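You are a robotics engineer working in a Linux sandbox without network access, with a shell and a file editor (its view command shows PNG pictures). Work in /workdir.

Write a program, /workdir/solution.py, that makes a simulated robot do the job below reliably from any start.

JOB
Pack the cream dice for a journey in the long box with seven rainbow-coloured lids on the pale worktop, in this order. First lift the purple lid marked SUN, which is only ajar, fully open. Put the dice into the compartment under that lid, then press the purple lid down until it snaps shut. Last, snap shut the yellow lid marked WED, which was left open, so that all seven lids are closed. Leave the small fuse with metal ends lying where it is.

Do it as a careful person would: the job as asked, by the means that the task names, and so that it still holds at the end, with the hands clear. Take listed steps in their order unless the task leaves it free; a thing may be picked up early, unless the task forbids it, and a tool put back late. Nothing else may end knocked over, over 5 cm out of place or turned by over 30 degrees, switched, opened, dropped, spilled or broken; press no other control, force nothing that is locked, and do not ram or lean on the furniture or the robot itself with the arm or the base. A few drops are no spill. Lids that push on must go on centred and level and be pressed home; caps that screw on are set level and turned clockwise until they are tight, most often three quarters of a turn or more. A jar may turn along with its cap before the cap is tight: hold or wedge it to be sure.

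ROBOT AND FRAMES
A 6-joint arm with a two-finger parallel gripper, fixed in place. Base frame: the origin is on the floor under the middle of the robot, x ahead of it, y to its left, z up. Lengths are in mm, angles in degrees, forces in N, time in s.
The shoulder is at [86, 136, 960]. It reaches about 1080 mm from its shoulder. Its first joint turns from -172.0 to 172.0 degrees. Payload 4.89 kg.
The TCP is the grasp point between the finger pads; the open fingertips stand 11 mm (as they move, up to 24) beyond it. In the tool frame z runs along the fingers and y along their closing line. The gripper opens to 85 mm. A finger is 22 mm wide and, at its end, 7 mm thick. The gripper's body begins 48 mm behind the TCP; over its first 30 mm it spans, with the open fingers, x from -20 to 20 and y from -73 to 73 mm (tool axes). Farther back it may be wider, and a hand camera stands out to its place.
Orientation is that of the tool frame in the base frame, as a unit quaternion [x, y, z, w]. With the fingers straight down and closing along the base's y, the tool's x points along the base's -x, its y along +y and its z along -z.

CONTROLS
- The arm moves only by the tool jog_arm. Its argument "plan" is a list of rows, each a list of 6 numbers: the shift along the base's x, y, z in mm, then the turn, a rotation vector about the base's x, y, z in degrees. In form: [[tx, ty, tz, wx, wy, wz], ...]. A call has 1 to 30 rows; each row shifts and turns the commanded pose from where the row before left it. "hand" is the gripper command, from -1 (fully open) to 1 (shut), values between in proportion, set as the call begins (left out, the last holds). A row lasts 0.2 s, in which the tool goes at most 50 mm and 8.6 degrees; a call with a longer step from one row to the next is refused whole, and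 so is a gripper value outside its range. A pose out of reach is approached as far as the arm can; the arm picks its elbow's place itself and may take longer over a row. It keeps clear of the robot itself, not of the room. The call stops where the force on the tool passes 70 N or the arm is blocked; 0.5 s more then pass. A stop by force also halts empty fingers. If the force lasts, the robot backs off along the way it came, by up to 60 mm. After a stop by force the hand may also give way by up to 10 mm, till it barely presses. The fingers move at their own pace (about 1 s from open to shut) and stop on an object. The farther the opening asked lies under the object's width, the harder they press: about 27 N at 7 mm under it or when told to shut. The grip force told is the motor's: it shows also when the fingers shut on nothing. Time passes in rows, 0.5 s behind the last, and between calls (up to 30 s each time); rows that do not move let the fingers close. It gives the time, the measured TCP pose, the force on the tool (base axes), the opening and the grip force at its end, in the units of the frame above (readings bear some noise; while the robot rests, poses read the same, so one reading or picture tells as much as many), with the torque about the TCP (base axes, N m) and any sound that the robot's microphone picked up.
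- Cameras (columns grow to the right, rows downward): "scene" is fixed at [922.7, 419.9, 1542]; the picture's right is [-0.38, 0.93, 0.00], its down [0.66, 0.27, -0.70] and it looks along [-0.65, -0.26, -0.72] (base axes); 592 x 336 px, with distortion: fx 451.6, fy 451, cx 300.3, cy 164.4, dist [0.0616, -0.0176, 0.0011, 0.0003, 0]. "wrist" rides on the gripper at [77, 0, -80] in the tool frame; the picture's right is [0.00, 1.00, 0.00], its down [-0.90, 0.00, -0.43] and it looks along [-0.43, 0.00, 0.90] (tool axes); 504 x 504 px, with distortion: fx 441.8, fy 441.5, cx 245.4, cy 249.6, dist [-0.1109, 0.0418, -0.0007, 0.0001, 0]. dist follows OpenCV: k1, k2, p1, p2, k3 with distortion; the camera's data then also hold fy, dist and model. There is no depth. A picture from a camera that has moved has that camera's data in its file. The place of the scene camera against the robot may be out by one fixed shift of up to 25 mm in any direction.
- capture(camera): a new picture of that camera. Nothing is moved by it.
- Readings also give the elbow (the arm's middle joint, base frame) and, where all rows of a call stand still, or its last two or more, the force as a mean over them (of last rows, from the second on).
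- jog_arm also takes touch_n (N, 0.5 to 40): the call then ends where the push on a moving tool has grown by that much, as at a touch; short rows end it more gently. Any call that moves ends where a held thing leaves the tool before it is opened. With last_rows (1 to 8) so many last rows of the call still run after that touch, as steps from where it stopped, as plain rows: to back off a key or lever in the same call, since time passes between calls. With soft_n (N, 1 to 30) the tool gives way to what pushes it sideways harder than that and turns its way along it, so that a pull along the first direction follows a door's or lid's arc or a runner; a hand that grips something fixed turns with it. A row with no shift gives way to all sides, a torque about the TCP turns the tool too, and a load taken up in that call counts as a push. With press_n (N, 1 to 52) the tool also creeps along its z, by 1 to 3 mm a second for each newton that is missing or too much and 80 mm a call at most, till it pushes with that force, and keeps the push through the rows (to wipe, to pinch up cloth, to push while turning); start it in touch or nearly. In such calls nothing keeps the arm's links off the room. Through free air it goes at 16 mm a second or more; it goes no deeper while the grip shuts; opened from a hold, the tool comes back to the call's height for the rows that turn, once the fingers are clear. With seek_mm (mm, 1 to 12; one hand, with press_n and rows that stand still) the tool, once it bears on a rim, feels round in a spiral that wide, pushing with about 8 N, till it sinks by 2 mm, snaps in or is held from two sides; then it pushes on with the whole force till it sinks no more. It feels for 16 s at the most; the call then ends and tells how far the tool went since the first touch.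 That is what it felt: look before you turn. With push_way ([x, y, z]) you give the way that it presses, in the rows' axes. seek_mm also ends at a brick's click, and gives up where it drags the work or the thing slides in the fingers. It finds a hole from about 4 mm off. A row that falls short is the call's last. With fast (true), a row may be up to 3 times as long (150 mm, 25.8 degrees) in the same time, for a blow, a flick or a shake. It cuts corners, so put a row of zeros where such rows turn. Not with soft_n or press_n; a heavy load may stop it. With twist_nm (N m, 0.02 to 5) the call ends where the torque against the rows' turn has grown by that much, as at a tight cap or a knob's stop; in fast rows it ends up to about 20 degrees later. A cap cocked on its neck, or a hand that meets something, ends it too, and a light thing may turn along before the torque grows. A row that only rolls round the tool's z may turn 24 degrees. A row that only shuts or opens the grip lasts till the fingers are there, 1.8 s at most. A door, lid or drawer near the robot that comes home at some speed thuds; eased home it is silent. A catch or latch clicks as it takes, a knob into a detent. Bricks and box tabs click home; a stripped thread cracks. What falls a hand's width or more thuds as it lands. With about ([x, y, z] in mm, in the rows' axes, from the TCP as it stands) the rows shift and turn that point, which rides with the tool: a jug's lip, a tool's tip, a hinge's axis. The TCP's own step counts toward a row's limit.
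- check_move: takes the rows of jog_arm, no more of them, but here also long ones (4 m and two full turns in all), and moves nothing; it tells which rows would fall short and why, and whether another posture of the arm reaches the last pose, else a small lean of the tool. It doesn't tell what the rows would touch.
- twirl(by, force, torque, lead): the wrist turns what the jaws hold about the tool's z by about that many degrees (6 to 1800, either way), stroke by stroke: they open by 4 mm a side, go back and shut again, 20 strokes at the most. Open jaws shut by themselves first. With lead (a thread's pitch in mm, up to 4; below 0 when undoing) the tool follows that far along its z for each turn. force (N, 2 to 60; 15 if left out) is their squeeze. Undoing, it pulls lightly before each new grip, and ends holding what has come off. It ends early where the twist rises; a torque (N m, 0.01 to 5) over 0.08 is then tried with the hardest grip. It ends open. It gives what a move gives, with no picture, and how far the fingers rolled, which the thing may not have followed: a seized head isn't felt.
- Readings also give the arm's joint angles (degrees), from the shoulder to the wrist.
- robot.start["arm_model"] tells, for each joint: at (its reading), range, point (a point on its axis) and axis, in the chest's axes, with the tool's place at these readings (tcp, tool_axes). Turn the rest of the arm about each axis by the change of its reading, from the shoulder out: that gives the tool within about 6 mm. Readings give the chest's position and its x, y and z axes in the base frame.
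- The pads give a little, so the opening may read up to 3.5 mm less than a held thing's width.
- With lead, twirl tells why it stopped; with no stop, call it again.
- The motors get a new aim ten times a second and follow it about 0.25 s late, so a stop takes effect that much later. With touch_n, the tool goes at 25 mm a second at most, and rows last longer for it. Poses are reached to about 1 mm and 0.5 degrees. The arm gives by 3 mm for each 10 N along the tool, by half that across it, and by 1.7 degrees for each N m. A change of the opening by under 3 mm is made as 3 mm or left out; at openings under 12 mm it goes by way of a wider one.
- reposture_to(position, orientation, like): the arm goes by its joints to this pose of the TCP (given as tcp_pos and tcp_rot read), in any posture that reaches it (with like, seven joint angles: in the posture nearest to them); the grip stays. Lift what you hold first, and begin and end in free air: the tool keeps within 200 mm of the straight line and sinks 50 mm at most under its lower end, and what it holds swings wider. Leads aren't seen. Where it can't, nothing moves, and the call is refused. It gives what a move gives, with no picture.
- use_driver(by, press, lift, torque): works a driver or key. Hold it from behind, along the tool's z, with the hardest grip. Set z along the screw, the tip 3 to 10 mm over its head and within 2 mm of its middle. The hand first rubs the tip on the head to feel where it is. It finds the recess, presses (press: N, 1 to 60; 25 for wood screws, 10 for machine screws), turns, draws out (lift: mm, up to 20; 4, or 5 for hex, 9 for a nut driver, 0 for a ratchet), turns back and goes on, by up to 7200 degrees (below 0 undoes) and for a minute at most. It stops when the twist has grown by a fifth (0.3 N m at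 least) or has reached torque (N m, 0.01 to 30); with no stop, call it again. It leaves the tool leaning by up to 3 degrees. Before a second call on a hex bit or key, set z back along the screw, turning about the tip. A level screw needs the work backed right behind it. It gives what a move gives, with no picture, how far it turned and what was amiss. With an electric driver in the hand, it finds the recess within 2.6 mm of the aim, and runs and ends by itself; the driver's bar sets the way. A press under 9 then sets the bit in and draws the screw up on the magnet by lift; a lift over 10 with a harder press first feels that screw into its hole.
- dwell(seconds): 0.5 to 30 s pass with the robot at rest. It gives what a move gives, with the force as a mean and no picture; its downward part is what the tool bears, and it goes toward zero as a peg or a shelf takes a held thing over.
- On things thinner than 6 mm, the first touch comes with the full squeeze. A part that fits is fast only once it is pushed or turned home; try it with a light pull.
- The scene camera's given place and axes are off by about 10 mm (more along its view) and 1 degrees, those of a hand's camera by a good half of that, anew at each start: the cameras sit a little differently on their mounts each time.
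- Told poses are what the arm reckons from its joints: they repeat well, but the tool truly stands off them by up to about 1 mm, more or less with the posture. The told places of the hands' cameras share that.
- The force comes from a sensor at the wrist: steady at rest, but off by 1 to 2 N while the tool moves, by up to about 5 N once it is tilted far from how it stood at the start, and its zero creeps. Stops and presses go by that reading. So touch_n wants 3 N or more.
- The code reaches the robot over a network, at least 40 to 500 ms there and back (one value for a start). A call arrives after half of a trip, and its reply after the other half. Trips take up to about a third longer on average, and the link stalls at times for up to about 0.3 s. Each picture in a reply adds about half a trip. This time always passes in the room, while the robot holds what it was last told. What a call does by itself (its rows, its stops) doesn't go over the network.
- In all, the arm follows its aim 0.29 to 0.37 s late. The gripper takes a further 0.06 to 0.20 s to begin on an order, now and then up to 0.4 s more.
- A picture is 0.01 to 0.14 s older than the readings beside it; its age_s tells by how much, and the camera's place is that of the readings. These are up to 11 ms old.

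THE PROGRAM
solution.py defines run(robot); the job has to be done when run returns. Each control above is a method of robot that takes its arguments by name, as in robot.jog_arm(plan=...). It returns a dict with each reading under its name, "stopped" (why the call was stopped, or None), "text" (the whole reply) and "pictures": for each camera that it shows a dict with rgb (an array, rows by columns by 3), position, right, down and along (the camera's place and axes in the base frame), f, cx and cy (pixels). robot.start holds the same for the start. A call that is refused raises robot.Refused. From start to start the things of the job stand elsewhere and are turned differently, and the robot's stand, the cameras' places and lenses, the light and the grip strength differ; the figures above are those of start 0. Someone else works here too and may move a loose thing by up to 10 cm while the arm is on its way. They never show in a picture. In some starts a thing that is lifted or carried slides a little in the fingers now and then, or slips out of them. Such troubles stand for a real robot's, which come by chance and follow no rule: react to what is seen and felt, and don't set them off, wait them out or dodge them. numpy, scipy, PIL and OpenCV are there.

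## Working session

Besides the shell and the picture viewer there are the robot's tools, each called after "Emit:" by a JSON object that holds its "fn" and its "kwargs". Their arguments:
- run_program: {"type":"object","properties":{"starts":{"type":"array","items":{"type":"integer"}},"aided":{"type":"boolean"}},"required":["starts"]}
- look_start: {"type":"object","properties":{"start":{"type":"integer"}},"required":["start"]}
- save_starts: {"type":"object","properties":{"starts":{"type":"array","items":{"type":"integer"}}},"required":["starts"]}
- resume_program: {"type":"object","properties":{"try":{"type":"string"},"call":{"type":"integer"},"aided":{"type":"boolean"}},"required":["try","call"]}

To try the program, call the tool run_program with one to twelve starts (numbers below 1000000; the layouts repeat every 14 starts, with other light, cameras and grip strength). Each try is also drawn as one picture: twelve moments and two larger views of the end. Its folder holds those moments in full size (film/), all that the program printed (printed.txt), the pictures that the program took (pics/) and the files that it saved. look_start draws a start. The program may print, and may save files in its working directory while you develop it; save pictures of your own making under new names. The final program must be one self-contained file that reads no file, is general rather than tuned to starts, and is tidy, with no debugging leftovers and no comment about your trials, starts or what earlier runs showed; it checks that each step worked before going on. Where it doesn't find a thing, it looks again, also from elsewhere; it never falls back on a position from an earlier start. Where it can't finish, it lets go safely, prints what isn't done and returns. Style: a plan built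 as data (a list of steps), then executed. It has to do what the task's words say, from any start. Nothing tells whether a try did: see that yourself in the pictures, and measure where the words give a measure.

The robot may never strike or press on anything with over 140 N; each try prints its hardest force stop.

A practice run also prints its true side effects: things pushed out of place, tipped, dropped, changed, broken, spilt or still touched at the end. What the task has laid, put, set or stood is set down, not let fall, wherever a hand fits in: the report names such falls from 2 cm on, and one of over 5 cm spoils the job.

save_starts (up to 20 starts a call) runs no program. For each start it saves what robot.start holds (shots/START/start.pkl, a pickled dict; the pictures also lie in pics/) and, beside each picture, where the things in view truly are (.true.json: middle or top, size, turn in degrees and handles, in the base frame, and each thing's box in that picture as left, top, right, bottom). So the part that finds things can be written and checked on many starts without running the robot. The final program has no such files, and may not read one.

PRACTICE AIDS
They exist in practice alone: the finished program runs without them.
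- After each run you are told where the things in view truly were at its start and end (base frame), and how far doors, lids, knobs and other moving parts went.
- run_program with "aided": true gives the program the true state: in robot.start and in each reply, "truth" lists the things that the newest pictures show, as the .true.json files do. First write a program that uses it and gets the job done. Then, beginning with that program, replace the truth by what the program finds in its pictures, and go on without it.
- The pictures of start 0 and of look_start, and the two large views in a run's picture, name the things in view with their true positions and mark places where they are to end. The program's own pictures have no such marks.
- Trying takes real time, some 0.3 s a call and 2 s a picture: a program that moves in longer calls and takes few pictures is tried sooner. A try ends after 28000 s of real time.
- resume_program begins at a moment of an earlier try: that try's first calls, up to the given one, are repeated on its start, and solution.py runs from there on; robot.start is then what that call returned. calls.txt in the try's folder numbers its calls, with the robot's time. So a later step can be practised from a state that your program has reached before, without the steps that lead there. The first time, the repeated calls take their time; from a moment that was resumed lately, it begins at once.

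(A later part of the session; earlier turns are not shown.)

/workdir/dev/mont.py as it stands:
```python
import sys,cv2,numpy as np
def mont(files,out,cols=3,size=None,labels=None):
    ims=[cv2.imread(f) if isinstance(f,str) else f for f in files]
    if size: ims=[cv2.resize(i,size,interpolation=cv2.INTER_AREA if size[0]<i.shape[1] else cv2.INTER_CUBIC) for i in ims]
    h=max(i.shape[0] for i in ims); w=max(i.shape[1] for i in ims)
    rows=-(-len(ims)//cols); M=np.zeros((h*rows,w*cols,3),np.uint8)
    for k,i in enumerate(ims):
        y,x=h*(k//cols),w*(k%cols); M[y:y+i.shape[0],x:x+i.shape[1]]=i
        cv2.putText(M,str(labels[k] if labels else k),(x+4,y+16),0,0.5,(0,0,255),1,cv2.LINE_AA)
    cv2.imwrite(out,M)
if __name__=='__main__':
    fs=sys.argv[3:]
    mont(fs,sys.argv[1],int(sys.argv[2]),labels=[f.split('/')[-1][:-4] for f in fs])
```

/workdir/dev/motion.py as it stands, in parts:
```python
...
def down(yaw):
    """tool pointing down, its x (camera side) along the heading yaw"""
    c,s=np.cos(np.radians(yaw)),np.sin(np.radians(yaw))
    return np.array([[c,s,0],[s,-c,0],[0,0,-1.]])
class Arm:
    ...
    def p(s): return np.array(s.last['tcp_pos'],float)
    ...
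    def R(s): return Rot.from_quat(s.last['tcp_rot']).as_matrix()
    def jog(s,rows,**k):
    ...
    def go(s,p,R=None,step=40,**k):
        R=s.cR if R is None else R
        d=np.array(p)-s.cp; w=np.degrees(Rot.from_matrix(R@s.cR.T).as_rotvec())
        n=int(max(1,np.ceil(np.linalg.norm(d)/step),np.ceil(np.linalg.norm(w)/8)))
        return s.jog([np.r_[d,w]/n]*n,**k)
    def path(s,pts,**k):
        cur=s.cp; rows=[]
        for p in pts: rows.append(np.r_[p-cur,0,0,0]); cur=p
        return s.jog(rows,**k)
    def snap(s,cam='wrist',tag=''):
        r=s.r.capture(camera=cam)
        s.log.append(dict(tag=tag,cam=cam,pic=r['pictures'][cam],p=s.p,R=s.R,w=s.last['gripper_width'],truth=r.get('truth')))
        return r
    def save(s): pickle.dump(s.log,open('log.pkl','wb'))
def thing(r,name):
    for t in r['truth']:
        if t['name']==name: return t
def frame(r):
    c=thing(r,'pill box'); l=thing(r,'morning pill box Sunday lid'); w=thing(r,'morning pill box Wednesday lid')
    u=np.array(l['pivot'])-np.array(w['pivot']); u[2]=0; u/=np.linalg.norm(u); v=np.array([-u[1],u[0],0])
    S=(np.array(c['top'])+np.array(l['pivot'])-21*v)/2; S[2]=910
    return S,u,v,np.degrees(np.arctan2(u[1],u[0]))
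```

Emit:
{"fn": "save_starts", "kwargs": {"starts": [34,35,36,37,38,39,40,41,42,43,44,45,46,47,48,49,50,51,52,53]}}

```text
shots/34: start.pkl, pics/000_scene.true.json, pics/000_wrist.true.json
shots/35: start.pkl, pics/000_scene.true.json, pics/000_wrist.true.json
shots/36: start.pkl, pics/000_scene.true.json, pics/000_wrist.true.json
shots/37: start.pkl, pics/000_scene.true.json, pics/000_wrist.true.json
shots/38: start.pkl, pics/000_scene.true.json, pics/000_wrist.true.json
shots/39: start.pkl, pics/000_scene.true.json, pics/000_wrist.true.json
shots/40: start.pkl, pics/000_scene.true.json, pics/000_wrist.true.json
shots/41: start.pkl, pics/000_scene.true.json, pics/000_wrist.true.json
shots/42: start.pkl, pics/000_scene.true.json, pics/000_wrist.true.json
shots/43: start.pkl, pics/000_scene.true.json, pics/000_wrist.true.json
shots/44: start.pkl, pics/000_scene.true.json, pics/000_wrist.true.json
shots/45: start.pkl, pics/000_scene.true.json, pics/000_wrist.true.json
shots/46: start.pkl, pics/000_scene.true.json, pics/000_wrist.true.json
shots/47: start.pkl, pics/000_scene.true.json, pics/000_wrist.true.json
shots/48: start.pkl, pics/000_scene.true.json, pics/000_wrist.true.json
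shots/49: start.pkl, pics/000_scene.true.json, pics/000_wrist.true.json
shots/50: start.pkl, pics/000_scene.true.json, pics/000_wrist.true.json
shots/51: start.pkl, pics/000_scene.true.json, pics/000_wrist.true.json
shots/52: start.pkl, pics/000_scene.true.json, pics/000_wrist.true.json
shots/53: start.pkl, pics/000_scene.true.json, pics/000_wrist.true.json
```

```bash
cd /workdir; python3 - <<'EOF'
import cv2,sys,json,numpy as np
sys.path.insert(0,'dev')
from mont import mont
for cam,h in (('scene',20),('wrist',36)):
    ims=[];lab=[]
    for i in range(54):
        T=json.load(open(f'shots/{i}/pics/000_{cam}.true.json'))['things']
        d=[t for t in T if t['name']=='wooden dice' and 'box' in t]
        if not d: continue
        b=d[0]['box']; x,y=(b[0]+b[2])//2,(b[1]+b[3])//2
        im=cv2.copyMakeBorder(cv2.imread(f'shots/{i}/pics/000_{cam}.png'),h,h,h,h,0)
        ims.append(cv2.resize(im[y:y+2*h,x:x+2*h],(130,130),interpolation=cv2.INTER_CUBIC));lab.append(i)
    mont(ims,f'm_{cam}.png',11,labels=lab)
a,b=cv2.imread('m_scene.png'),cv2.imread('m_wrist.png')
cv2.imwrite('m.png',np.vstack([a,b]))
for i in (4,18,32,46):
    T=json.load(open(f'shots/{i}/pics/000_scene.true.json'))['things']
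    print(i,[(t['name'],t.get('centre',t.get('top')),t.get('yaw'),t.get('now')) for t in T if t['name'] in('wooden dice','pill box','morning pill box Sunday lid','morning pill box Wednesday lid')])
EOF
```

```text
4 [('morning pill box Sunday lid', [689.0, 424.0, 947.0], None, 35.0), ('wooden dice', [404.0, 558.0, 919.0], 137.0, None), ('pill box', [690.0, 421.0, 912.0], 22.0, None), ('morning pill box Wednesday lid', [583.0, 409.0, 954.0], None, 110.0)]
18 [('morning pill box Sunday lid', [689.0, 424.0, 947.0], None, 35.0), ('wooden dice', [404.0, 558.0, 919.0], 137.0, None), ('pill box', [690.0, 421.0, 912.0], 22.0, None), ('morning pill box Wednesday lid', [583.0, 409.0, 954.0], None, 110.0)]
32 [('morning pill box Sunday lid', [689.0, 424.0, 947.0], None, 35.0), ('wooden dice', [404.0, 558.0, 919.0], 137.0, None), ('pill box', [690.0, 421.0, 912.0], 22.0, None), ('morning pill box Wednesday lid', [583.0, 409.0, 954.0], None, 110.0)]
46 [('morning pill box Sunday lid', [689.0, 424.0, 947.0], None, 35.0), ('wooden dice', [404.0, 558.0, 919.0], 137.0, None), ('pill box', [690.0, 421.0, 912.0], 22.0, None), ('morning pill box Wednesday lid', [583.0, 409.0, 954.0], None, 110.0)]
```

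View /workdir/m.png

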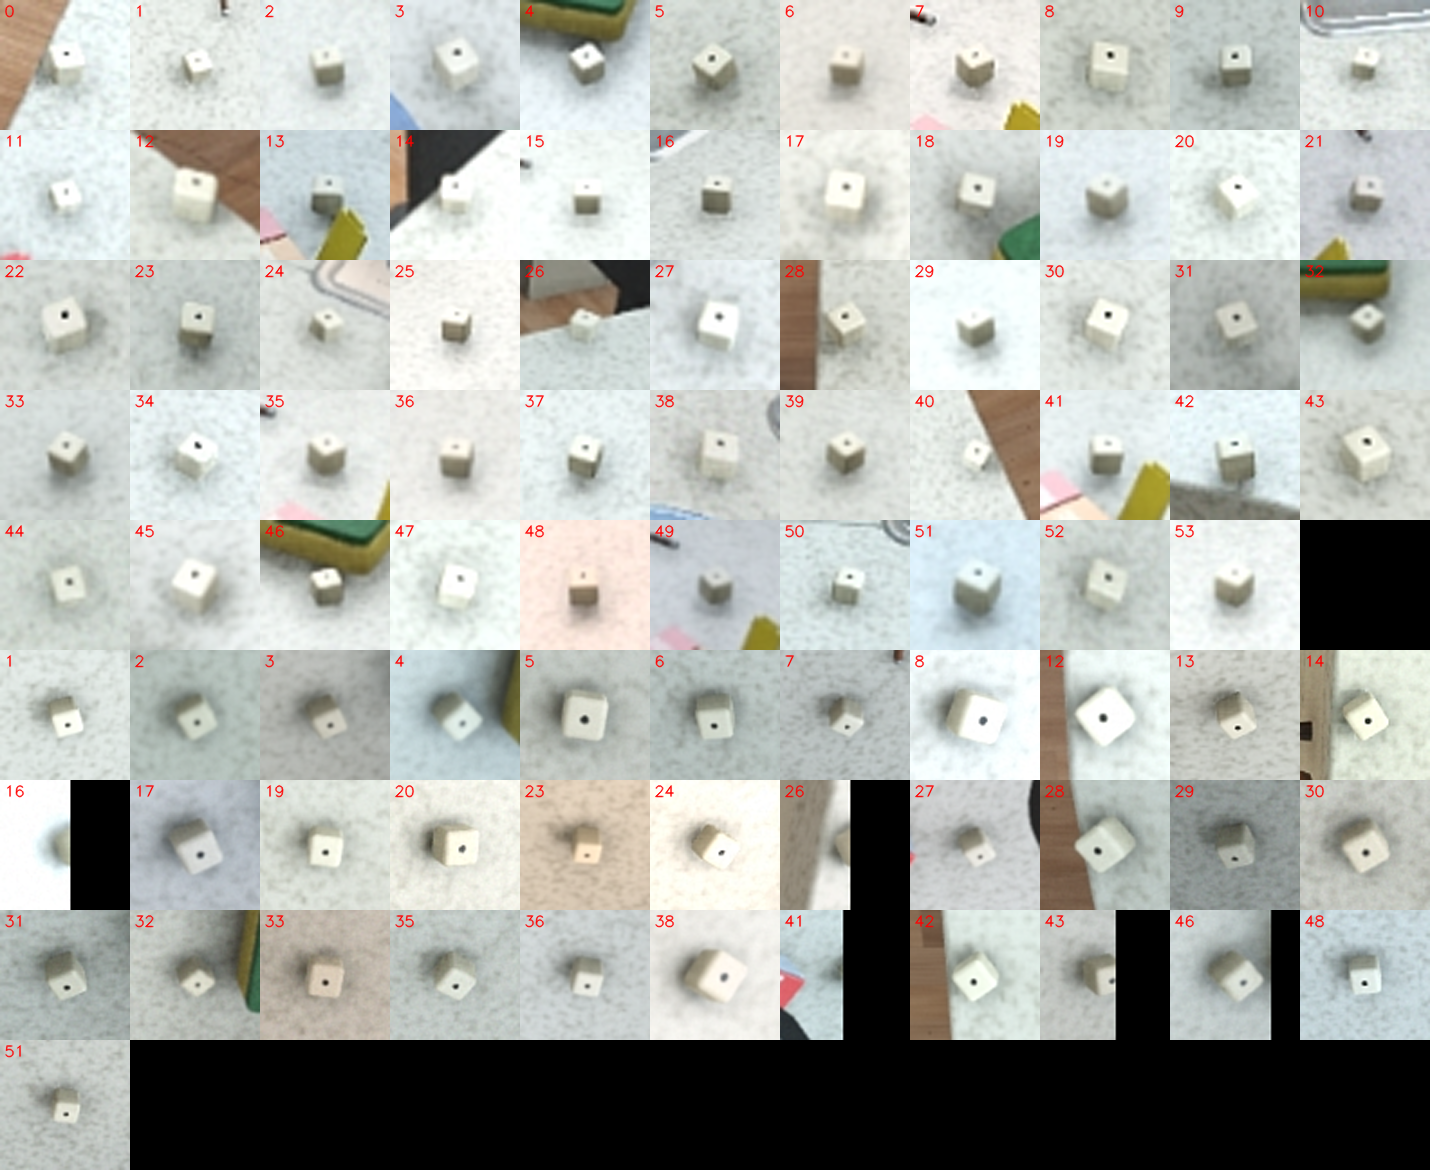

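```bash
cd /workdir; cat dev/motion.py > solution.py; cat >> solution.py <<'EOF'
CAM=np.array([77,0,-80.]); ALONG=np.array([-.4296,0,.903]); TIP=23.7
def wrap(x): return (x+180)%360-180
def run(robot):
    a=Arm(robot)
    try: job(robot,a)
    finally: a.save()
def job(robot,a):
    def tell(tag):
        r=a.snap(tag=tag)
        print('   ',tag,[(t['name'][-13:-4],t.get('now',t.get('top',t.get('centre'))),t.get('yaw','')) for t in r['truth'] if any(k in t['name'] for k in('Sunday','Wednes','dice')) or t['name']=='pill box'])
        return r
    S,u,v,yaw=frame(robot.start)
    home=np.degrees(np.arctan2(-S[1],-S[0]))%360+15
    def pick(h,n): return min([home+wrap(h+360/n*i-home) for i in range(n)],key=lambda x:abs(x-home))
    def P(uu,vv,zz): return S+uu*u+vv*v+zz*Z
    def arc(t,r): return 21-r*np.cos(np.radians(t)), 23+r*np.sin(np.radians(t))
    def lean(ax,d,R): return Rot.from_rotvec(ax*np.radians(d)).as_matrix()@R
    def look(p,R,d,tag,hand=-1):
        a.go(p-R@(CAM+d*ALONG),R,hand=hand); return tell(tag)
    hA,hB=pick(yaw,2),pick(yaw+90,2); RA,RB=down(hA),down(hB)
    M=P(-65,0,26)
    a.go(a.cp,down((180+hA)/2))
    look(M,RA,330,'sA330'); look(M,RA,190,'sA190')
    look(M,lean(u,18,RA),200,'sA+'); look(M,lean(u,-18,RA),200,'sA-')
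    look(M,RB,190,'sB190'); look(M,lean(u,-18,RB),200,'sB-'); look(M,lean(u,18,RB),200,'sB+')
    al=np.radians(15); RT=lean(u,15,RB); sg=np.sign(RB[:,0]@v)
    off=RT@np.array([11*sg,0,TIP])
    def E(vv,zz): return P(0,vv,zz)-off
    def face(t,d,gap=0):
        vv,zz=arc(t,46); return E(vv+d*np.sin(al)-gap*np.cos(al),zz-d*np.cos(al)-gap*np.sin(al))
    a.go(face(35,-25,5),RT,hand=1); tell('preopen')
    a.go(face(35,11,5),step=8)
    a.path([face(35,11,2.5),face(35,11,0)]+[face(t,11-3*(t-35)/40) for t in range(40,76,5)]+[E(*arc(t,38)) for t in list(range(80,126,5))+[126.5]])
    a.go(E(30,90),step=20)
    r=look(P(-13,10,30),RA,190,'opened')
    S,u,v,yaw=frame(r)
    D=np.array(thing(robot.start,'wooden dice')['centre']); d=thing(robot.start,'wooden dice')
    a.go(a.cp+80*Z)
    hD=pick(d['yaw'],4)
    look(D,down(home),330,'d330'); r=look(D,down(home),200,'d200')
    for i in range(3):
        d=thing(r,'wooden dice') or d; D=np.array(d['centre']); hD=pick(d['yaw'],4)
        a.go(D+Z*(9+TIP+18),down(hD),hand=1-2*34/85); r=tell('dnear')
        if np.linalg.norm(thing(r,'wooden dice')['centre']-D)<2: break
        a.go(a.cp+60*Z); r=look(np.array(thing(r,'wooden dice')['centre']),down(home),200,'d200')
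    a.go(D+Z*(9-7.5+TIP),step=8); tell('daround')
    a.jog([[0]*6],hand=1); tell('grip')
    a.go(a.cp+15*Z,step=15); tell('lift15')
    a.go(a.cp+65*Z,step=20); tell('lift')
    a.go(P(0,0,90+TIP),RA,step=30); tell('over90')
    a.go(P(0,0,45+TIP),step=15); r=tell('over45')
    e=np.array(thing(r,'wooden dice')['centre'])-a.p; print('HELD',(a.R.T@e).round(1))
    a.go(P(0,0,12+TIP),step=3,touch_n=3); print('DOWN tip',a.p[2]-TIP-910); tell('in')
    w=a.last['gripper_width']
    a.jog([[0]*6],hand=1-2*(w+4)/85); tell('release')
    a.go(P(0,0,80+TIP),step=10)
    r=look(P(0,0,20),RA,170,'placedA')
    r=look(P(-13,0,20),RB,190,'placedB')
    off=RB@np.array([-11*sg,0,TIP])
    for uu,t0 in ((0,125),(-104,110)):
        S,u,v,yaw=frame(r)
        def C(t,r,gap=0,d=0):
            vv,zz=arc(t,r); s,c=np.sin(np.radians(t)),np.cos(np.radians(t))
            return P(uu,vv+2.7*s+gap,zz+2.7*c-d)-off
        a.go(C(t0,46,5,-25),RB,hand=1); tell('behind')
        a.go(C(t0,46,5,10),step=10)
        a.path([C(t,46,0,10-2*(t0-t)/(t0-90)) for t in range(t0,89,-5)]+[C(t,38) for t in range(85,9,-5)])
        a.go(C(0,38)-6*Z,step=2,touch_n=10); print('PRESS tip',a.p[2]-TIP-910)
        a.go(a.cp+80*Z,step=20)
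        r=look(P(-52,0,26),RA if uu else RB,200,'closed')
    a.go(a.cp+80*Z); a.snap('scene','end')
EOF
cp solution.py dev/aided1.py
```

```text
(no output)
```

Emit:
{"fn": "run_program", "kwargs": {"starts": [0,1,2], "aided": true}}

```text
start 0: the program ran to its end; ended at 108 s after 68 calls; force stops 0; side effects: none; picture: runs/008_start0/film.png
truly, at the start (base frame, mm): morning pill box Sunday lid middle [562.0, 406.0, 947.0], turned to 35.0 degrees (shut 0.0, open 125.0); wooden dice middle [371.0, 277.0, 919.0], turned -56.0 degrees; pill box top [565.0, 404.0, 912.0], turned 51.0 degrees; morning pill box Wednesday lid middle [477.0, 341.0, 954.0], turned to 110.0 degrees (shut 0.0, open 125.0); morning pill box Monday lid middle [468.0, 281.0, 934.0], turned to -0.0 degrees (shut 0.0, open 125.0); morning pill box Tuesday lid middle [484.0, 302.0, 934.0], turned to -0.0 degrees (shut 0.0, open 125.0); morning pill box Thursday lid middle [517.0, 342.0, 934.0], turned to -0.0 degrees (shut 0.0, open 125.0); morning pill box middle [516.0, 343.0, 921.0], turned 51.0 degrees; morning pill box Friday lid middle [533.0, 363.0, 934.0], turned to -0.0 degrees (shut 0.0, open 125.0); morning pill box Saturday lid middle [549.0, 383.0, 934.0], turned to -0.0 degrees (shut 0.0, open 125.0)
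truly, at the end (base frame, mm): morning pill box Sunday lid middle [565.0, 404.0, 934.0], turned to -0.0 degrees (shut 0.0, open 125.0); wooden dice middle [564.0, 407.0, 923.0], turned -38.0 degrees; pill box top [564.0, 405.0, 912.0], turned 52.0 degrees; morning pill box Wednesday lid middle [500.0, 322.0, 934.0], turned to -0.0 degrees (shut 0.0, open 125.0); morning pill box Friday lid middle [532.0, 363.0, 934.0], turned to -0.0 degrees (shut 0.0, open 125.0); morning pill box Thursday lid middle [516.0, 343.0, 934.0], turned to -0.0 degrees (shut 0.0, open 125.0); morning pill box Saturday lid middle [549.0, 384.0, 934.0], turned to -0.0 degrees (shut 0.0, open 125.0); morning pill box Tuesday lid middle [484.0, 302.0, 934.0], turned to -0.0 degrees (shut 0.0, open 125.0); morning pill box middle [516.0, 343.0, 921.0], turned 52.0 degrees; morning pill box Monday lid middle [468.0, 282.0, 934.0], turned to -0.0 degrees (shut 0.0, open 125.0); thirteen amp fuse middle [420.0, 480.0, 913.0], turned -90.0 degrees; filter jug funnel middle [420.0, 700.0, 1065.0], turned -90.0 degrees; filter jug middle [420.0, 672.0, 985.0], turned -90.0 degrees; washing-up sponge middle [270.0, 570.0, 926.0]; washing-up liquid middle [245.0, 680.0, 1022.0], turned -90.0 degrees
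truly, parts that move: morning pill box Sunday lid turns from 0 (shut) to 125 (open) degrees: 35 at the start, -0 to 125 on the way, -0 at the end; morning pill box Wednesday lid turns from 0 (shut) to 125 (open) degrees: 110 at the start, -0 to 110.1 on the way, -0 at the end; morning pill box Monday lid turns from 0 (shut) to 125 (open) degrees: -0 at the start, -0 to -0 on the way, -0 at the end; morning pill box Tuesday lid turns from 0 (shut) to 125 (open) degrees: -0 at the start, -0 to -0 on the way, -0 at the end; morning pill box Thursday lid turns from 0 (shut) to 125 (open) degrees: -0 at the start, -0 to -0 on the way, -0 at the end; morning pill box Friday lid turns from 0 (shut) to 125 (open) degrees: -0 at the start, -0 to -0 on the way, -0 at the end; morning pill box Saturday lid turns from 0 (shut) to 125 (open) degrees: -0 at the start, -0 to -0 on the way, -0 at the end; kitchen drawer unit top drawer slides from 0 (shut) to 500 (open) mm: 0 at the start, 0 to 0 on the way, 0 at the end
0, '')]
t 71.8 p [551.4, 396.6, 1021.8] err [-0.8 -1.1  0.2] [ 0.   -0.   -0.05] F [0.5, -0.3, -0.6] w 85.3 []
    placedB [('ox Sunday', 125.0, ''), ('wooden ', [564.0, 407.0, 923.0], -38.0), ('pill', [564.0, 405.0, 912.0], 52.0), ('Wednesday', 110.0, '')]
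t 74.3 p [511.2, 445.2, 1018.0] err [-1.  -0.3  0.2] [-0.08 -0.22  0.06] F [0.2, 0.1, -0.2] w 0.0 []
    behind [('ox Sunday', 125.0, ''), ('wooden ', [564.0, 407.0, 923.0], -38.0), ('pill', [564.0, 405.0, 912.0], 52.0), ('Wednesday', 110.0, '')]
t 76.7 p [511.1, 445.0, 982.5] err [-1.1 -0.5 -0.3] [-0.15 -0.07  0.06] F [-0.1, -0.1, -0.3] w 0.0 []
t 82.5 p [567.3, 401.4, 965.4] err [-0.5 -0.7 -0.6] [-0.15 -0.07 -0.05] F [-0.1, -0.1, 0.1] w 0.0 []
t 85.0 p [567.7, 400.9, 959.6] err [0. 0. 0.] [-0.08 -0.22 -0.05] F [-0.1, 0.0, 0.7] w 0.0 ["stopped in row 7: the force on the tool changed by as much as was asked; the commanded pose now lies on the row's line, as far along as the tool got"]
PRESS tip 25.899999999999977
t 86.8 p [567.6, 400.9, 1039.2] err [-0.1  0.  -0.4] [-0.08 -0.22  0.06] F [-0.2, -0.3, -0.6] w 0.0 []
t 88.2 p [524.6, 369.8, 1036.3] err [-0.2  0.2 -0.3] [ 0.  -0.   0.1] F [-0.3, -0.3, -0.5] w 63.6 []
    closed [('ox Sunday', -0.0, ''), ('wooden ', [564.0, 407.0, 923.0], -38.0), ('pill', [564.0, 405.0, 912.0], 52.0), ('Wednesday', 110.1, '')]
t 90.8 p [455.7, 356.9, 1023.2] err [-0.6 -0.3 -0.8] [ 0.07 -0.15  0.06] F [0.6, 0.0, -0.1] w 0.0 []
    behind [('ox Sunday', -0.0, ''), ('wooden ', [564.0, 407.0, 923.0], -38.0), ('pill', [564.0, 405.0, 912.0], 52.0), ('Wednesday', 110.1, '')]
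t 93.0 p [455.8, 357.1, 988.4] err [-0.5 -0.1 -0.6] [ 0.07 -0.15  0.06] F [0.2, 0.1, -0.1] w 0.0 []
t 98.3 p [503.6, 320.7, 965.4] err [-0.2  0.6 -0.6] [ 0.07 -0.15  0.06] F [0.1, -0.2, 0.1] w 0.0 []
t 100.7 p [503.8, 319.9, 959.6] err [0. 0. 0.] [ 0.07 -0.15  0.06] F [0.4, 0.2, 1.0] w 0.0 ["stopped in row 7: the force on the tool changed by as much as was asked; the commanded pose now lies on the row's line, as far along as the tool got"]
PRESS tip 25.899999999999977
t 102.6 p [503.9, 320.0, 1039.3] err [ 0.1  0.1 -0.3] [-0.11  0.04  0.1 ] F [0.3, -0.1, -1.2] w 0.0 []
t 106.0 p [526.6, 357.2, 1036.9] err [0.4 0.1 0.3] [ 0.05 -0.1  -0.07] F [0.0, -0.4, -0.4] w 85.3 []
    closed [('ox Sunday', -0.0, ''), ('wooden ', [564.0, 407.0, 923.0], -38.0), ('pill', [564.0, 405.0, 912.0], 52.0), ('Wednesday', -0.0, '')]
t 107.8 p [526.5, 357.3, 1116.5] err [ 0.3  0.2 -0.1] [-0.   -0.   -0.17] F [0.2, 0.1, -0.8] w 85.3 []

start 1: the program ran to its end; ended at 90 s after 68 calls; force stops 0; side effects: none; picture: runs/008_start1/film.png
truly, at the start (base frame, mm): morning pill box Sunday lid middle [783.0, 316.0, 947.0], turned to 35.0 degrees (shut 0.0, open 125.0); wooden dice middle [535.0, 452.0, 919.0], turned -161.0 degrees; pill box top [780.0, 315.0, 912.0], turned -68.0 degrees; morning pill box Wednesday lid middle [767.0, 422.0, 954.0], turned to 110.0 degrees (shut 0.0, open 125.0); washing-up sponge middle [320.0, 570.0, 926.0]; thirteen amp fuse middle [470.0, 480.0, 913.0], turned -90.0 degrees; washing-up liquid middle [295.0, 680.0, 1022.0], turned -90.0 degrees; filter jug funnel middle [470.0, 700.0, 1065.0], turned -90.0 degrees
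truly, at the end (base frame, mm): morning pill box Sunday lid middle [779.0, 315.0, 934.0], turned to -0.0 degrees (shut 0.0, open 125.0); wooden dice middle [757.0, 328.0, 945.0], turned -65.0 degrees; pill box top [780.0, 315.0, 912.0], turned -67.0 degrees; morning pill box Wednesday lid middle [739.0, 411.0, 934.0], turned to -0.0 degrees (shut 0.0, open 125.0); morning pill box Friday lid middle [759.0, 363.0, 934.0], turned to -0.0 degrees (shut 0.0, open 125.0); morning pill box Saturday lid middle [769.0, 339.0, 934.0], turned to -0.0 degrees (shut 0.0, open 125.0); morning pill box Thursday lid middle [749.0, 387.0, 934.0], turned to -0.0 degrees (shut 0.0, open 125.0); morning pill box Tuesday lid middle [729.0, 435.0, 934.0], turned to -0.0 degrees (shut 0.0, open 125.0); morning pill box middle [750.0, 387.0, 921.0], turned -67.0 degrees; morning pill box Monday lid middle [719.0, 459.0, 934.0], turned to -0.0 degrees (shut 0.0, open 125.0); thirteen amp fuse middle [470.0, 480.0, 913.0], turned -90.0 degrees; kettle middle [946.0, 692.0, 1024.0], turned 110.0 degrees; kettle base middle [956.0, 663.0, 921.0], turned 110.0 degrees
truly, parts that move: morning pill box Sunday lid turns from 0 (shut) to 125 (open) degrees: 35 at the start, -0 to 35 on the way, -0 at the end; morning pill box Wednesday lid turns from 0 (shut) to 125 (open) degrees: 110 at the start, -0 to 110 on the way, -0 at the end; morning pill box Saturday lid turns from 0 (shut) to 125 (open) degrees: -0 at the start, -0 to -0 on the way, -0 at the end; morning pill box Friday lid turns from 0 (shut) to 125 (open) degrees: -0 at the start, -0 to -0 on the way, -0 at the end; morning pill box Thursday lid turns from 0 (shut) to 125 (open) degrees: -0 at the start, -0 to -0 on the way,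 -0 at the end; morning pill box Tuesday lid turns from 0 (shut) to 125 (open) degrees: -0 at the start, -0 to -0 on the way, -0 at the end; morning pill box Monday lid turns from 0 (shut) to 125 (open) degrees: -0 at the start, -0 to -0 on the way, -0 at the end; kitchen drawer unit top drawer slides from 0 (shut) to 500 (open) mm: 0 at the start, 0 to 0 on the way, 0 at the end
)]
t 58.9 p [770.8, 326.1, 1021.1] err [ 0.2  0.7 -0.5] [-4.37 -6.34 -0.28] F [-0.4, 0.1, -0.9] w 84.8 []
    placedB [('ox Sunday', -0.0, ''), ('wooden ', [758.0, 327.0, 945.0], -66.0), ('pill', [780.0, 315.0, 912.0], -67.0), ('Wednesday', 110.0, '')]
t 60.8 p [841.5, 340.7, 1017.7] err [ 0.6  0.6 -0.1] [-4.41 -6.12 -0.39] F [-0.7, 0.0, 0.1] w 0.0 []
    behind [('ox Sunday', -0.0, ''), ('wooden ', [758.0, 327.0, 945.0], -66.0), ('pill', [780.0, 315.0, 912.0], -67.0), ('Wednesday', 110.0, '')]
t 62.5 p [841.1, 340.7, 982.2] err [ 0.2  0.6 -0.6] [-4.41 -6.12 -0.39] F [-0.3, 0.2, -0.4] w 0.0 []
t 68.0 p [776.3, 313.4, 965.1] err [ 0.5  0.4 -0.9] [-4.41 -6.12 -0.39] F [-0.5, 0.1, -0.1] w 0.0 []
t 70.3 p [776.3, 313.5, 960.0] err [0. 0. 0.] [-4.41 -6.12 -0.39] F [-0.2, 0.8, 1.6] w 0.0 ["stopped in row 7: the force on the tool changed by as much as was asked; the commanded pose now lies on the row's line, as far along as the tool got"]
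PRESS tip 26.299999999999955
t 71.8 p [776.3, 313.4, 1039.1] err [ 0.  -0.1 -0.9] [-4.39 -6.23 -0.39] F [-0.8, 0.1, -1.3] w 0.0 []
t 73.0 p [751.8, 359.9, 1036.0] err [-0.2  0.3 -0.6] [-4.5  -6.25 -0.39] F [0.0, 0.5, -0.8] w 67.2 []
    closed [('ox Sunday', -0.0, ''), ('wooden ', [757.0, 328.0, 945.0], -65.0), ('pill', [780.0, 315.0, 912.0], -67.0), ('Wednesday', 110.0, '')]
t 74.7 p [790.9, 432.6, 1023.0] err [-0.5  0.5 -1. ] [-4.44 -6.01 -0.03] F [-0.3, -0.9, -0.7] w 0.0 []
    behind [('ox Sunday', -0.0, ''), ('wooden ', [757.0, 328.0, 945.0], -65.0), ('pill', [780.0, 315.0, 912.0], -67.0), ('Wednesday', 110.0, '')]
t 76.3 p [790.8, 432.6, 988.5] err [-0.6  0.5 -0.5] [-4.43 -6.01 -0.16] F [-0.6, 0.3, -0.2] w 0.0 []
t 81.3 p [736.2, 409.4, 965.4] err [ 0.4  0.4 -0.6] [-4.41 -6.12 -0.16] F [-0.6, 0.5, 0.0] w 0.0 []
t 83.5 p [734.9, 409.1, 959.9] err [0. 0. 0.] [-4.28 -6.21 -0.16] F [0.0, 0.9, 1.8] w 0.0 ["stopped in row 7: the force on the tool changed by as much as was asked; the commanded pose now lies on the row's line, as far along as the tool got"]
PRESS tip 26.199999999999932
t 85.2 p [735.1, 409.0, 1039.3] err [ 0.2 -0.1 -0.6] [-4.25 -6.32 -0.16] F [-0.2, -0.1, -1.1] w 0.0 []
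t 88.4 p [764.1, 355.0, 1035.9] err [ 0.4  0.3 -0.7] [ 6.21 -4.32 -0.38] F [-0.1, 1.0, -0.4] w 85.2 []
    closed [('ox Sunday', -0.0, ''), ('wooden ', [757.0, 328.0, 945.0], -65.0), ('pill', [780.0, 315.0, 912.0], -67.0), ('Wednesday', -0.0, '')]
t 89.7 p [764.1, 354.9, 1115.1] err [ 0.4  0.2 -1.5] [ 6.15 -4.42 -0.38] F [0.5, 0.4, -0.6] w 85.2 []

start 2: the program ran to its end; ended at 88 s after 68 calls; force stops 0; side effects: none; picture: runs/008_start2/film.png
truly, at the start (base frame, mm): morning pill box Sunday lid middle [613.0, 351.0, 947.0], turned to 35.0 degrees (shut 0.0, open 125.0); wooden dice middle [329.0, 460.0, 919.0], turned -58.0 degrees; pill box top [610.0, 349.0, 912.0], turned -53.0 degrees; morning pill box Wednesday lid middle [571.0, 449.0, 954.0], turned to 110.0 degrees (shut 0.0, open 125.0); washing-up sponge middle [320.0, 620.0, 926.0]; washing-up liquid middle [295.0, 730.0, 1022.0], turned -90.0 degrees; morning pill box Monday lid middle [515.0, 473.0, 934.0], turned to -0.0 degrees (shut 0.0, open 125.0); thirteen amp fuse middle [470.0, 530.0, 913.0], turned -90.0 degrees; morning pill box Tuesday lid middle [531.0, 452.0, 934.0], turned to -0.0 degrees (shut 0.0, open 125.0); morning pill box Thursday lid middle [562.0, 410.0, 934.0], turned to -0.0 degrees (shut 0.0, open 125.0); filter jug funnel middle [470.0, 750.0, 1065.0], turned -90.0 degrees
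truly, at the end (base frame, mm): morning pill box Sunday lid middle [610.0, 349.0, 934.0], turned to -0.0 degrees (shut 0.0, open 125.0); pill box top [611.0, 349.0, 912.0], turned -52.0 degrees; morning pill box Wednesday lid middle [547.0, 431.0, 934.0], turned to 0.0 degrees (shut 0.0, open 125.0); morning pill box Friday lid middle [579.0, 390.0, 934.0], turned to -0.0 degrees (shut 0.0, open 125.0); morning pill box Saturday lid middle [594.0, 369.0, 934.0], turned to -0.0 degrees (shut 0.0, open 125.0); morning pill box Thursday lid middle [563.0, 411.0, 934.0], turned to -0.0 degrees (shut 0.0, open 125.0); morning pill box Tuesday lid middle [531.0, 452.0, 934.0], turned to -0.0 degrees (shut 0.0, open 125.0); morning pill box middle [564.0, 411.0, 921.0], turned -52.0 degrees; morning pill box Monday lid middle [515.0, 473.0, 934.0], turned to -0.0 degrees (shut 0.0, open 125.0); thirteen amp fuse middle [470.0, 530.0, 913.0], turned -90.0 degrees; filter jug middle [470.0, 722.0, 985.0], turned -90.0 degrees; kitchen drawer unit top drawer middle [520.0, 569.0, 772.0], slid to 0.0 (shut 0.0, open 500.0); washing-up sponge middle [320.0, 620.0, 926.0]
truly, parts that move: morning pill box Sunday lid turns from 0 (shut) to 125 (open) degrees: 35 at the start, -0 to 125 on the way, -0 at the end; morning pill box Wednesday lid turns from 0 (shut) to 125 (open) degrees: 110 at the start, -0 to 110.1 on the way, 0 at the end; morning pill box Monday lid turns from 0 (shut) to 125 (open) degrees: -0 at the start, -0 to -0 on the way, -0 at the end; morning pill box Tuesday lid turns from 0 (shut) to 125 (open) degrees: -0 at the start, -0 to -0 on the way, -0 at the end; morning pill box Thursday lid turns from 0 (shut) to 125 (open) degrees: -0 at the start, -0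 to -0 on the way, -0 at the end; morning pill box Saturday lid turns from 0 (shut) to 125 (open) degrees: -0 at the start, -0 to -0 on the way, -0 at the end; morning pill box Friday lid turns from 0 (shut) to 125 (open) degrees: -0 at the start, -0 to -0 on the way, -0 at the end; kitchen drawer unit top drawer slides from 0 (shut) to 500 (open) mm: 0 at the start, 0 to 0 on the way, 0 at the end
2.0), ('Wednesday', 110.0, '')]
t 58.0 p [598.5, 357.1, 1021.2] err [-1.1  0.5 -0.4] [-0.22 -0.07  0.17] F [0.3, -0.1, -0.6] w 84.7 []
    placedB [('ox Sunday', 125.0, ''), ('wooden ', [613.0, 351.0, 923.0], 36.0), ('pill', [611.0, 350.0, 912.0], -52.0), ('Wednesday', 110.0, '')]
t 59.9 p [662.1, 390.0, 1017.7] err [-1.   0.4 -0.1] [ 0.04 -0.11  0.02] F [-0.2, 0.1, 0.1] w 0.0 []
    behind [('ox Sunday', 125.0, ''), ('wooden ', [613.0, 351.0, 923.0], 36.0), ('pill', [611.0, 350.0, 912.0], -52.0), ('Wednesday', 110.0, '')]
t 61.5 p [662.0, 389.9, 982.2] err [-1.1  0.3 -0.6] [ 0.04 -0.11  0.02] F [0.7, -0.3, 0.4] w 0.0 []
t 67.0 p [606.3, 347.4, 965.4] err [-1.   0.9 -0.6] [ 0.04 -0.11  0.02] F [1.0, 0.3, 0.6] w 0.0 []
t 69.2 p [606.0, 346.7, 959.1] err [0. 0. 0.] [ 0.04 -0.11  0.02] F [0.9, 0.6, 1.2] w 0.0 ["stopped in row 7: the force on the tool changed by as much as was asked; the commanded pose now lies on the row's line, as far along as the tool got"]
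PRESS tip 25.399999999999977
t 70.7 p [605.7, 346.5, 1038.7] err [-0.3 -0.2 -0.4] [ 0.07 -0.22  0.02] F [0.8, -0.5, -0.4] w 0.0 []
t 71.8 p [571.8, 385.6, 1036.3] err [-0.6  0.3 -0.3] [-0.14 -0.29  0.02] F [0.5, -0.4, 0.5] w 55.9 []
    closed [('ox Sunday', -0.0, ''), ('wooden ', [613.0, 350.0, 923.0], 36.0), ('pill', [611.0, 349.0, 912.0], -52.0), ('Wednesday', 110.1, '')]
t 73.2 p [591.3, 465.8, 1024.7] err [-0.2  0.6  0.7] [-0.4   0.11 -0.09] F [0.1, 0.0, -0.5] w 12.7 []
    behind [('ox Sunday', -0.0, ''), ('wooden ', [613.0, 350.0, 923.0], 36.0), ('pill', [611.0, 349.0, 912.0], -52.0), ('Wednesday', 110.1, '')]
t 74.9 p [591.5, 464.9, 988.8] err [ 0.  -0.3 -0.2] [-0.15  0.07 -0.09] F [0.9, 0.4, 1.0] w 0.0 []
t 79.7 p [543.7, 428.5, 965.2] err [-0.1  0.1 -0.8] [-0.15  0.07 -0.09] F [0.7, -0.3, 0.3] w 0.0 []
t 81.9 p [543.1, 427.8, 959.2] err [0. 0. 0.] [-0.15  0.07 -0.09] F [-0.9, 0.3, 0.4] w 0.0 ["stopped in row 7: the force on the tool changed by as much as was asked; the commanded pose now lies on the row's line, as far along as the tool got"]
PRESS tip 25.5
t 83.4 p [542.5, 427.7, 1039.2] err [-0.6 -0.1  0. ] [-0.15  0.07 -0.09] F [0.3, 0.0, -1.1] w 0.0 []
t 86.5 p [585.5, 383.7, 1036.5] err [ 0.6  0.5 -0.1] [ 0.   -0.26  0.1 ] F [-0.8, 0.4, -0.2] w 85.2 []
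    closed [('ox Sunday', -0.0, ''), ('wooden ', [613.0, 350.0, 923.0], 36.0), ('pill', [611.0, 349.0, 912.0], -52.0), ('Wednesday', 0.0, '')]
t 87.7 p [585.3, 383.6, 1116.7] err [0.4 0.4 0.1] [-0.05 -0.36  0.  ] F [0.3, 0.0, -0.5] w 85.2 []
```

```bash
cd /workdir; grep -v "^    s[AB]" runs/008_start1/printed.txt | head -16 | cut -c1-330; echo; for s in 0 2; do grep -A12 "over45" runs/008_start$s/printed.txt | cut -c1-170; done; head -12 runs/008_start0/calls.txt
```

```text
t 2.4 p [318.4, 351.8, 1244.2] err [-0.1  0.2  0.2] [ 0.1   0.05 -0.11] F [-0.2, 0.5, 0.0] w 85.2 []
t 5.5 p [779.2, 315.8, 1153.7] err [-0.5  0.5 -0.3] [-0.13  0.22  0.07] F [-0.1, 0.4, -0.3] w 85.2 []
t 7.2 p [756.3, 371.4, 1027.2] err [-0.7  0.4 -0.4] [-0.13  0.22  0.07] F [-0.3, 0.5, 0.0] w 85.2 []
t 8.6 p [729.5, 355.4, 1031.9] err [-0.4  0.1  0.2] [ 0.05  0.02 -0.06] F [0.1, 0.1, -0.5] w 85.2 []
t 10.6 p [776.2, 374.6, 1031.8] err [-11.3  -4.1   0.1] [ 2.41 -6.11  0.11] F [0.5, 0.2, 0.1] w 85.2 ['out of reach, approached as far as the arm can: row 5 (row 5: joint 3 at its end (1 is at the shoulder); short by 12.0 mm and 6.0 degrees)']
t 14.0 p [740.4, 369.8, 1027.6] err [-10.6  -3.7   0. ] [-5.83 -2.42 -0.05] F [-0.5, 0.8, 0.0] w 85.2 []
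t 15.5 p [759.4, 377.7, 1032.7] err [-16.8  -6.1  -1.7] [-3.94 -6.3   1.76] F [-0.1, 0.2, -0.5] w 85.2 ['out of reach, approached as far as the arm can: row 3 (row 3: joint 3 at its end (1 is at the shoulder); short by 7.0 mm and 4.0 degrees)']
t 17.6 p [701.6, 353.9, 1027.6] err [-17.   -6.5  -1.3] [-3.93 -6.   -2.11] F [-0.1, 0.1, -0.6] w 85.2 []
t 19.6 p [721.0, 291.7, 1000.8] err [-17.3  -6.5  -1.5] [-4.06 -6.3  -1.84] F [-0.8, 0.9, -0.9] w 0.0 []
    preopen [('ox Sunday', 35.0, ''), ('wooden ', [535.0, 452.0, 919.0], -161.0), ('pill', [780.0, 315.0, 912.0], -68.0), ('Wednesday', 110.0, '')]
t 21.4 p [729.1, 295.4, 966.5] err [-17.9  -6.3  -1. ] [-4.08 -6.19 -1.84] F [-0.9, 0.0, -0.3] w 0.0 []
t 26.4 p [786.9, 318.9, 981.7] err [-17.7  -6.3  -1.9] [-4.05 -6.3  -1.95] F [-0.7, 0.6, -0.1] w 0.0 []
t 27.5 p [774.4, 313.5, 1018.4] err [-17.6  -6.5  -1.6] [-4.05 -6.3  -1.95] F [-0.5, 0.4, -0.7] w 0.0 []
t 30.7 p [768.6, 319.5, 1030.1] err [-17.3  -7.1  -1.5] [ 6.53 -4.26 -0.13] F [-0.1, 1.0, -0.2] w 85.2 []
    opened [('ox Sunday', 35.0, ''), ('wooden ', [535.0, 452.0, 919.0], -161.0), ('pill', [780.0, 315.0, 912.0], -68.0), ('Wednesday', 110.0, '')]
t 32.0 p [768.4, 319.6, 1110.2] err [-17.5  -7.   -1.4] [ 6.47 -4.35 -0.13] F [0.2, 0.4, 0.1] w 85.2 []

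    over45 [('ox Sunday', 125.0, ''), ('wooden ', [563.0, 405.0, 953.0], -39.0), ('pill', [564.0, 405.0, 912.0], 52.0), ('Wednesday', 110.0, '')]
HELD [ 0.8  0.1 26. ]
t 61.2 p [564.0, 405.5, 956.4] err [0. 0. 0.] [0.11 0.31 0.03] F [0.0, 0.0, 1.1] w 18.0 ["stopped in row 10: the force on the tool changed by as much as was asked; the co
DOWN tip 22.699999999999932
    in [('ox Sunday', 125.0, ''), ('wooden ', [564.0, 405.0, 930.0], -39.0), ('pill', [564.0, 405.0, 912.0], 52.0), ('Wednesday', 110.0, '')]
t 63.1 p [564.0, 405.4, 956.5] err [ 0.  -0.1  0.1] [0.11 0.31 0.03] F [0.2, 0.3, -0.1] w 22.1 ['mean force: [0.16, 0.04, 0.09]']
    release [('ox Sunday', 125.0, ''), ('wooden ', [564.0, 407.0, 923.0], -38.0), ('pill', [564.0, 405.0, 912.0], 52.0), ('Wednesday', 110.0, '')]
t 65.7 p [563.0, 405.2, 1013.6] err [-0.8  0.2 -0.1] [0.11 0.31 0.03] F [-0.1, 0.2, -0.4] w 22.1 []
t 67.8 p [565.8, 407.8, 1003.9] err [-0.5 -0.3  0.4] [-0.15  0.31  0.08] F [-0.7, -0.7, -0.1] w 85.3 []
    placedA [('ox Sunday', 125.0, ''), ('wooden ', [564.0, 407.0, 923.0], -38.0), ('pill', [564.0, 405.0, 912.0], 52.0), ('Wednesday', 110.0, '')]
t 71.8 p [551.4, 396.6, 1021.8] err [-0.8 -1.1  0.2] [ 0.   -0.   -0.05] F [0.5, -0.3, -0.6] w 85.3 []
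    placedB [('ox Sunday', 125.0, ''), ('wooden ', [564.0, 407.0, 923.0], -38.0), ('pill', [564.0, 405.0, 912.0], 52.0), ('Wednesday', 110.0, '')]
t 74.3 p [511.2, 445.2, 1018.0] err [-1.  -0.3  0.2] [-0.08 -0.22  0.06] F [0.2, 0.1, -0.2] w 0.0 []
    over45 [('ox Sunday', 125.0, ''), ('wooden ', [614.0, 349.0, 954.0], 37.0), ('pill', [611.0, 349.0, 912.0], -52.0), ('Wednesday', 110.0, '')]
HELD [ 1.5 -0.5 25.7]
t 50.0 p [612.9, 350.1, 967.2] err [0. 0. 0.] [-0.05 -0.1   0.  ] F [-0.1, 0.0, 0.7] w 18.0 ["stopped in row 7: the force on the tool changed by as much as was asked; the
DOWN tip 33.5
    in [('ox Sunday', 125.0, ''), ('wooden ', [614.0, 349.0, 941.0], 37.0), ('pill', [611.0, 349.0, 912.0], -52.0), ('Wednesday', 110.0, '')]
t 51.5 p [612.9, 350.1, 967.2] err [0. 0. 0.] [-0.05 -0.1   0.  ] F [-0.2, 0.1, 0.9] w 22.1 ['mean force: [-0.13, 0.07, 0.71]']
    release [('ox Sunday', 125.0, ''), ('wooden ', [613.0, 351.0, 923.0], 36.0), ('pill', [611.0, 350.0, 912.0], -52.0), ('Wednesday', 110.0, '')]
t 53.3 p [610.3, 349.6, 1013.6] err [-0.9  0.5 -0.1] [-0.1   0.05  0.  ] F [0.5, 0.2, -0.5] w 22.1 []
t 54.8 p [608.6, 352.1, 1003.2] err [-0.2 -0.1 -0.3] [-0.1   0.05 -0.15] F [-0.3, 0.3, 0.9] w 84.7 []
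    placedA [('ox Sunday', 125.0, ''), ('wooden ', [613.0, 351.0, 923.0], 36.0), ('pill', [611.0, 350.0, 912.0], -52.0), ('Wednesday', 110.0, '')]
t 58.0 p [598.5, 357.1, 1021.2] err [-1.1  0.5 -0.4] [-0.22 -0.07  0.17] F [0.3, -0.1, -0.6] w 84.7 []
    placedB [('ox Sunday', 125.0, ''), ('wooden ', [613.0, 351.0, 923.0], 36.0), ('pill', [611.0, 350.0, 912.0], -52.0), ('Wednesday', 110.0, '')]
t 59.9 p [662.1, 390.0, 1017.7] err [-1.   0.4 -0.1] [ 0.04 -0.11  0.02] F [-0.2, 0.1, 0.1] w 0.0 []
1 1.7 s jog_arm
2 4.2 s jog_arm
3 4.5 s capture
4 6.5 s jog_arm
5 6.9 s capture
6 8.7 s jog_arm
7 9.0 s capture
8 11.2 s jog_arm
9 11.5 s capture
10 15.1 s jog_arm
11 15.4 s capture
12 17.2 s jog_arm
```

```bash
cd /workdir; python3 - <<'EOF'
import pickle,sys,cv2,numpy as np
sys.path.insert(0,'dev')
from mont import mont
L=pickle.load(open('runs/008_start0/log.pkl','rb'))
print([l['tag'] for l in L])
print({k:v for k,v in L[0]['pic'].items() if k!='rgb'})
ims=[];lab=[]
for s,tags in ((0,['sA190','sB+','opened','placedA']),(2,['sB190','dnear','over45','placedB']),(1,['sA330','d330','d200','daround'])):
    L=pickle.load(open(f'runs/008_start{s}/log.pkl','rb'))
    for t in tags:
        l=[x for x in L if x['tag']==t][0]; ims.append(l['pic']['rgb'][...,::-1].copy()); lab.append(f'{s} {t}')
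mont(ims,'m.png',4,size=(420,420),labels=lab)
EOF
```

```text
['sA330', 'sA190', 'sA+', 'sA-', 'sB190', 'sB-', 'sB+', 'preopen', 'opened', 'd330', 'd200', 'dnear', 'daround', 'grip', 'lift15', 'lift', 'over90', 'over45', 'in', 'release', 'placedA', 'placedB', 'behind', 'closed', 'behind', 'closed', 'end']
{'position': array([ 434.5,  243.5, 1234. ]), 'right': array([-0.7802,  0.6255, -0.0024]), 'down': array([0.5648, 0.7061, 0.4272]), 'along': array([ 0.2689,  0.3318, -0.9042]), 'f': 441.8, 'cx': 245.4, 'cy': 249.6, 'fy': 441.5, 'dist': array([-1.109e-01,  4.180e-02, -7.000e-04,  1.000e-04,  0.000e+00]), 'model': 'radial', 'age_s': 0.041}
```

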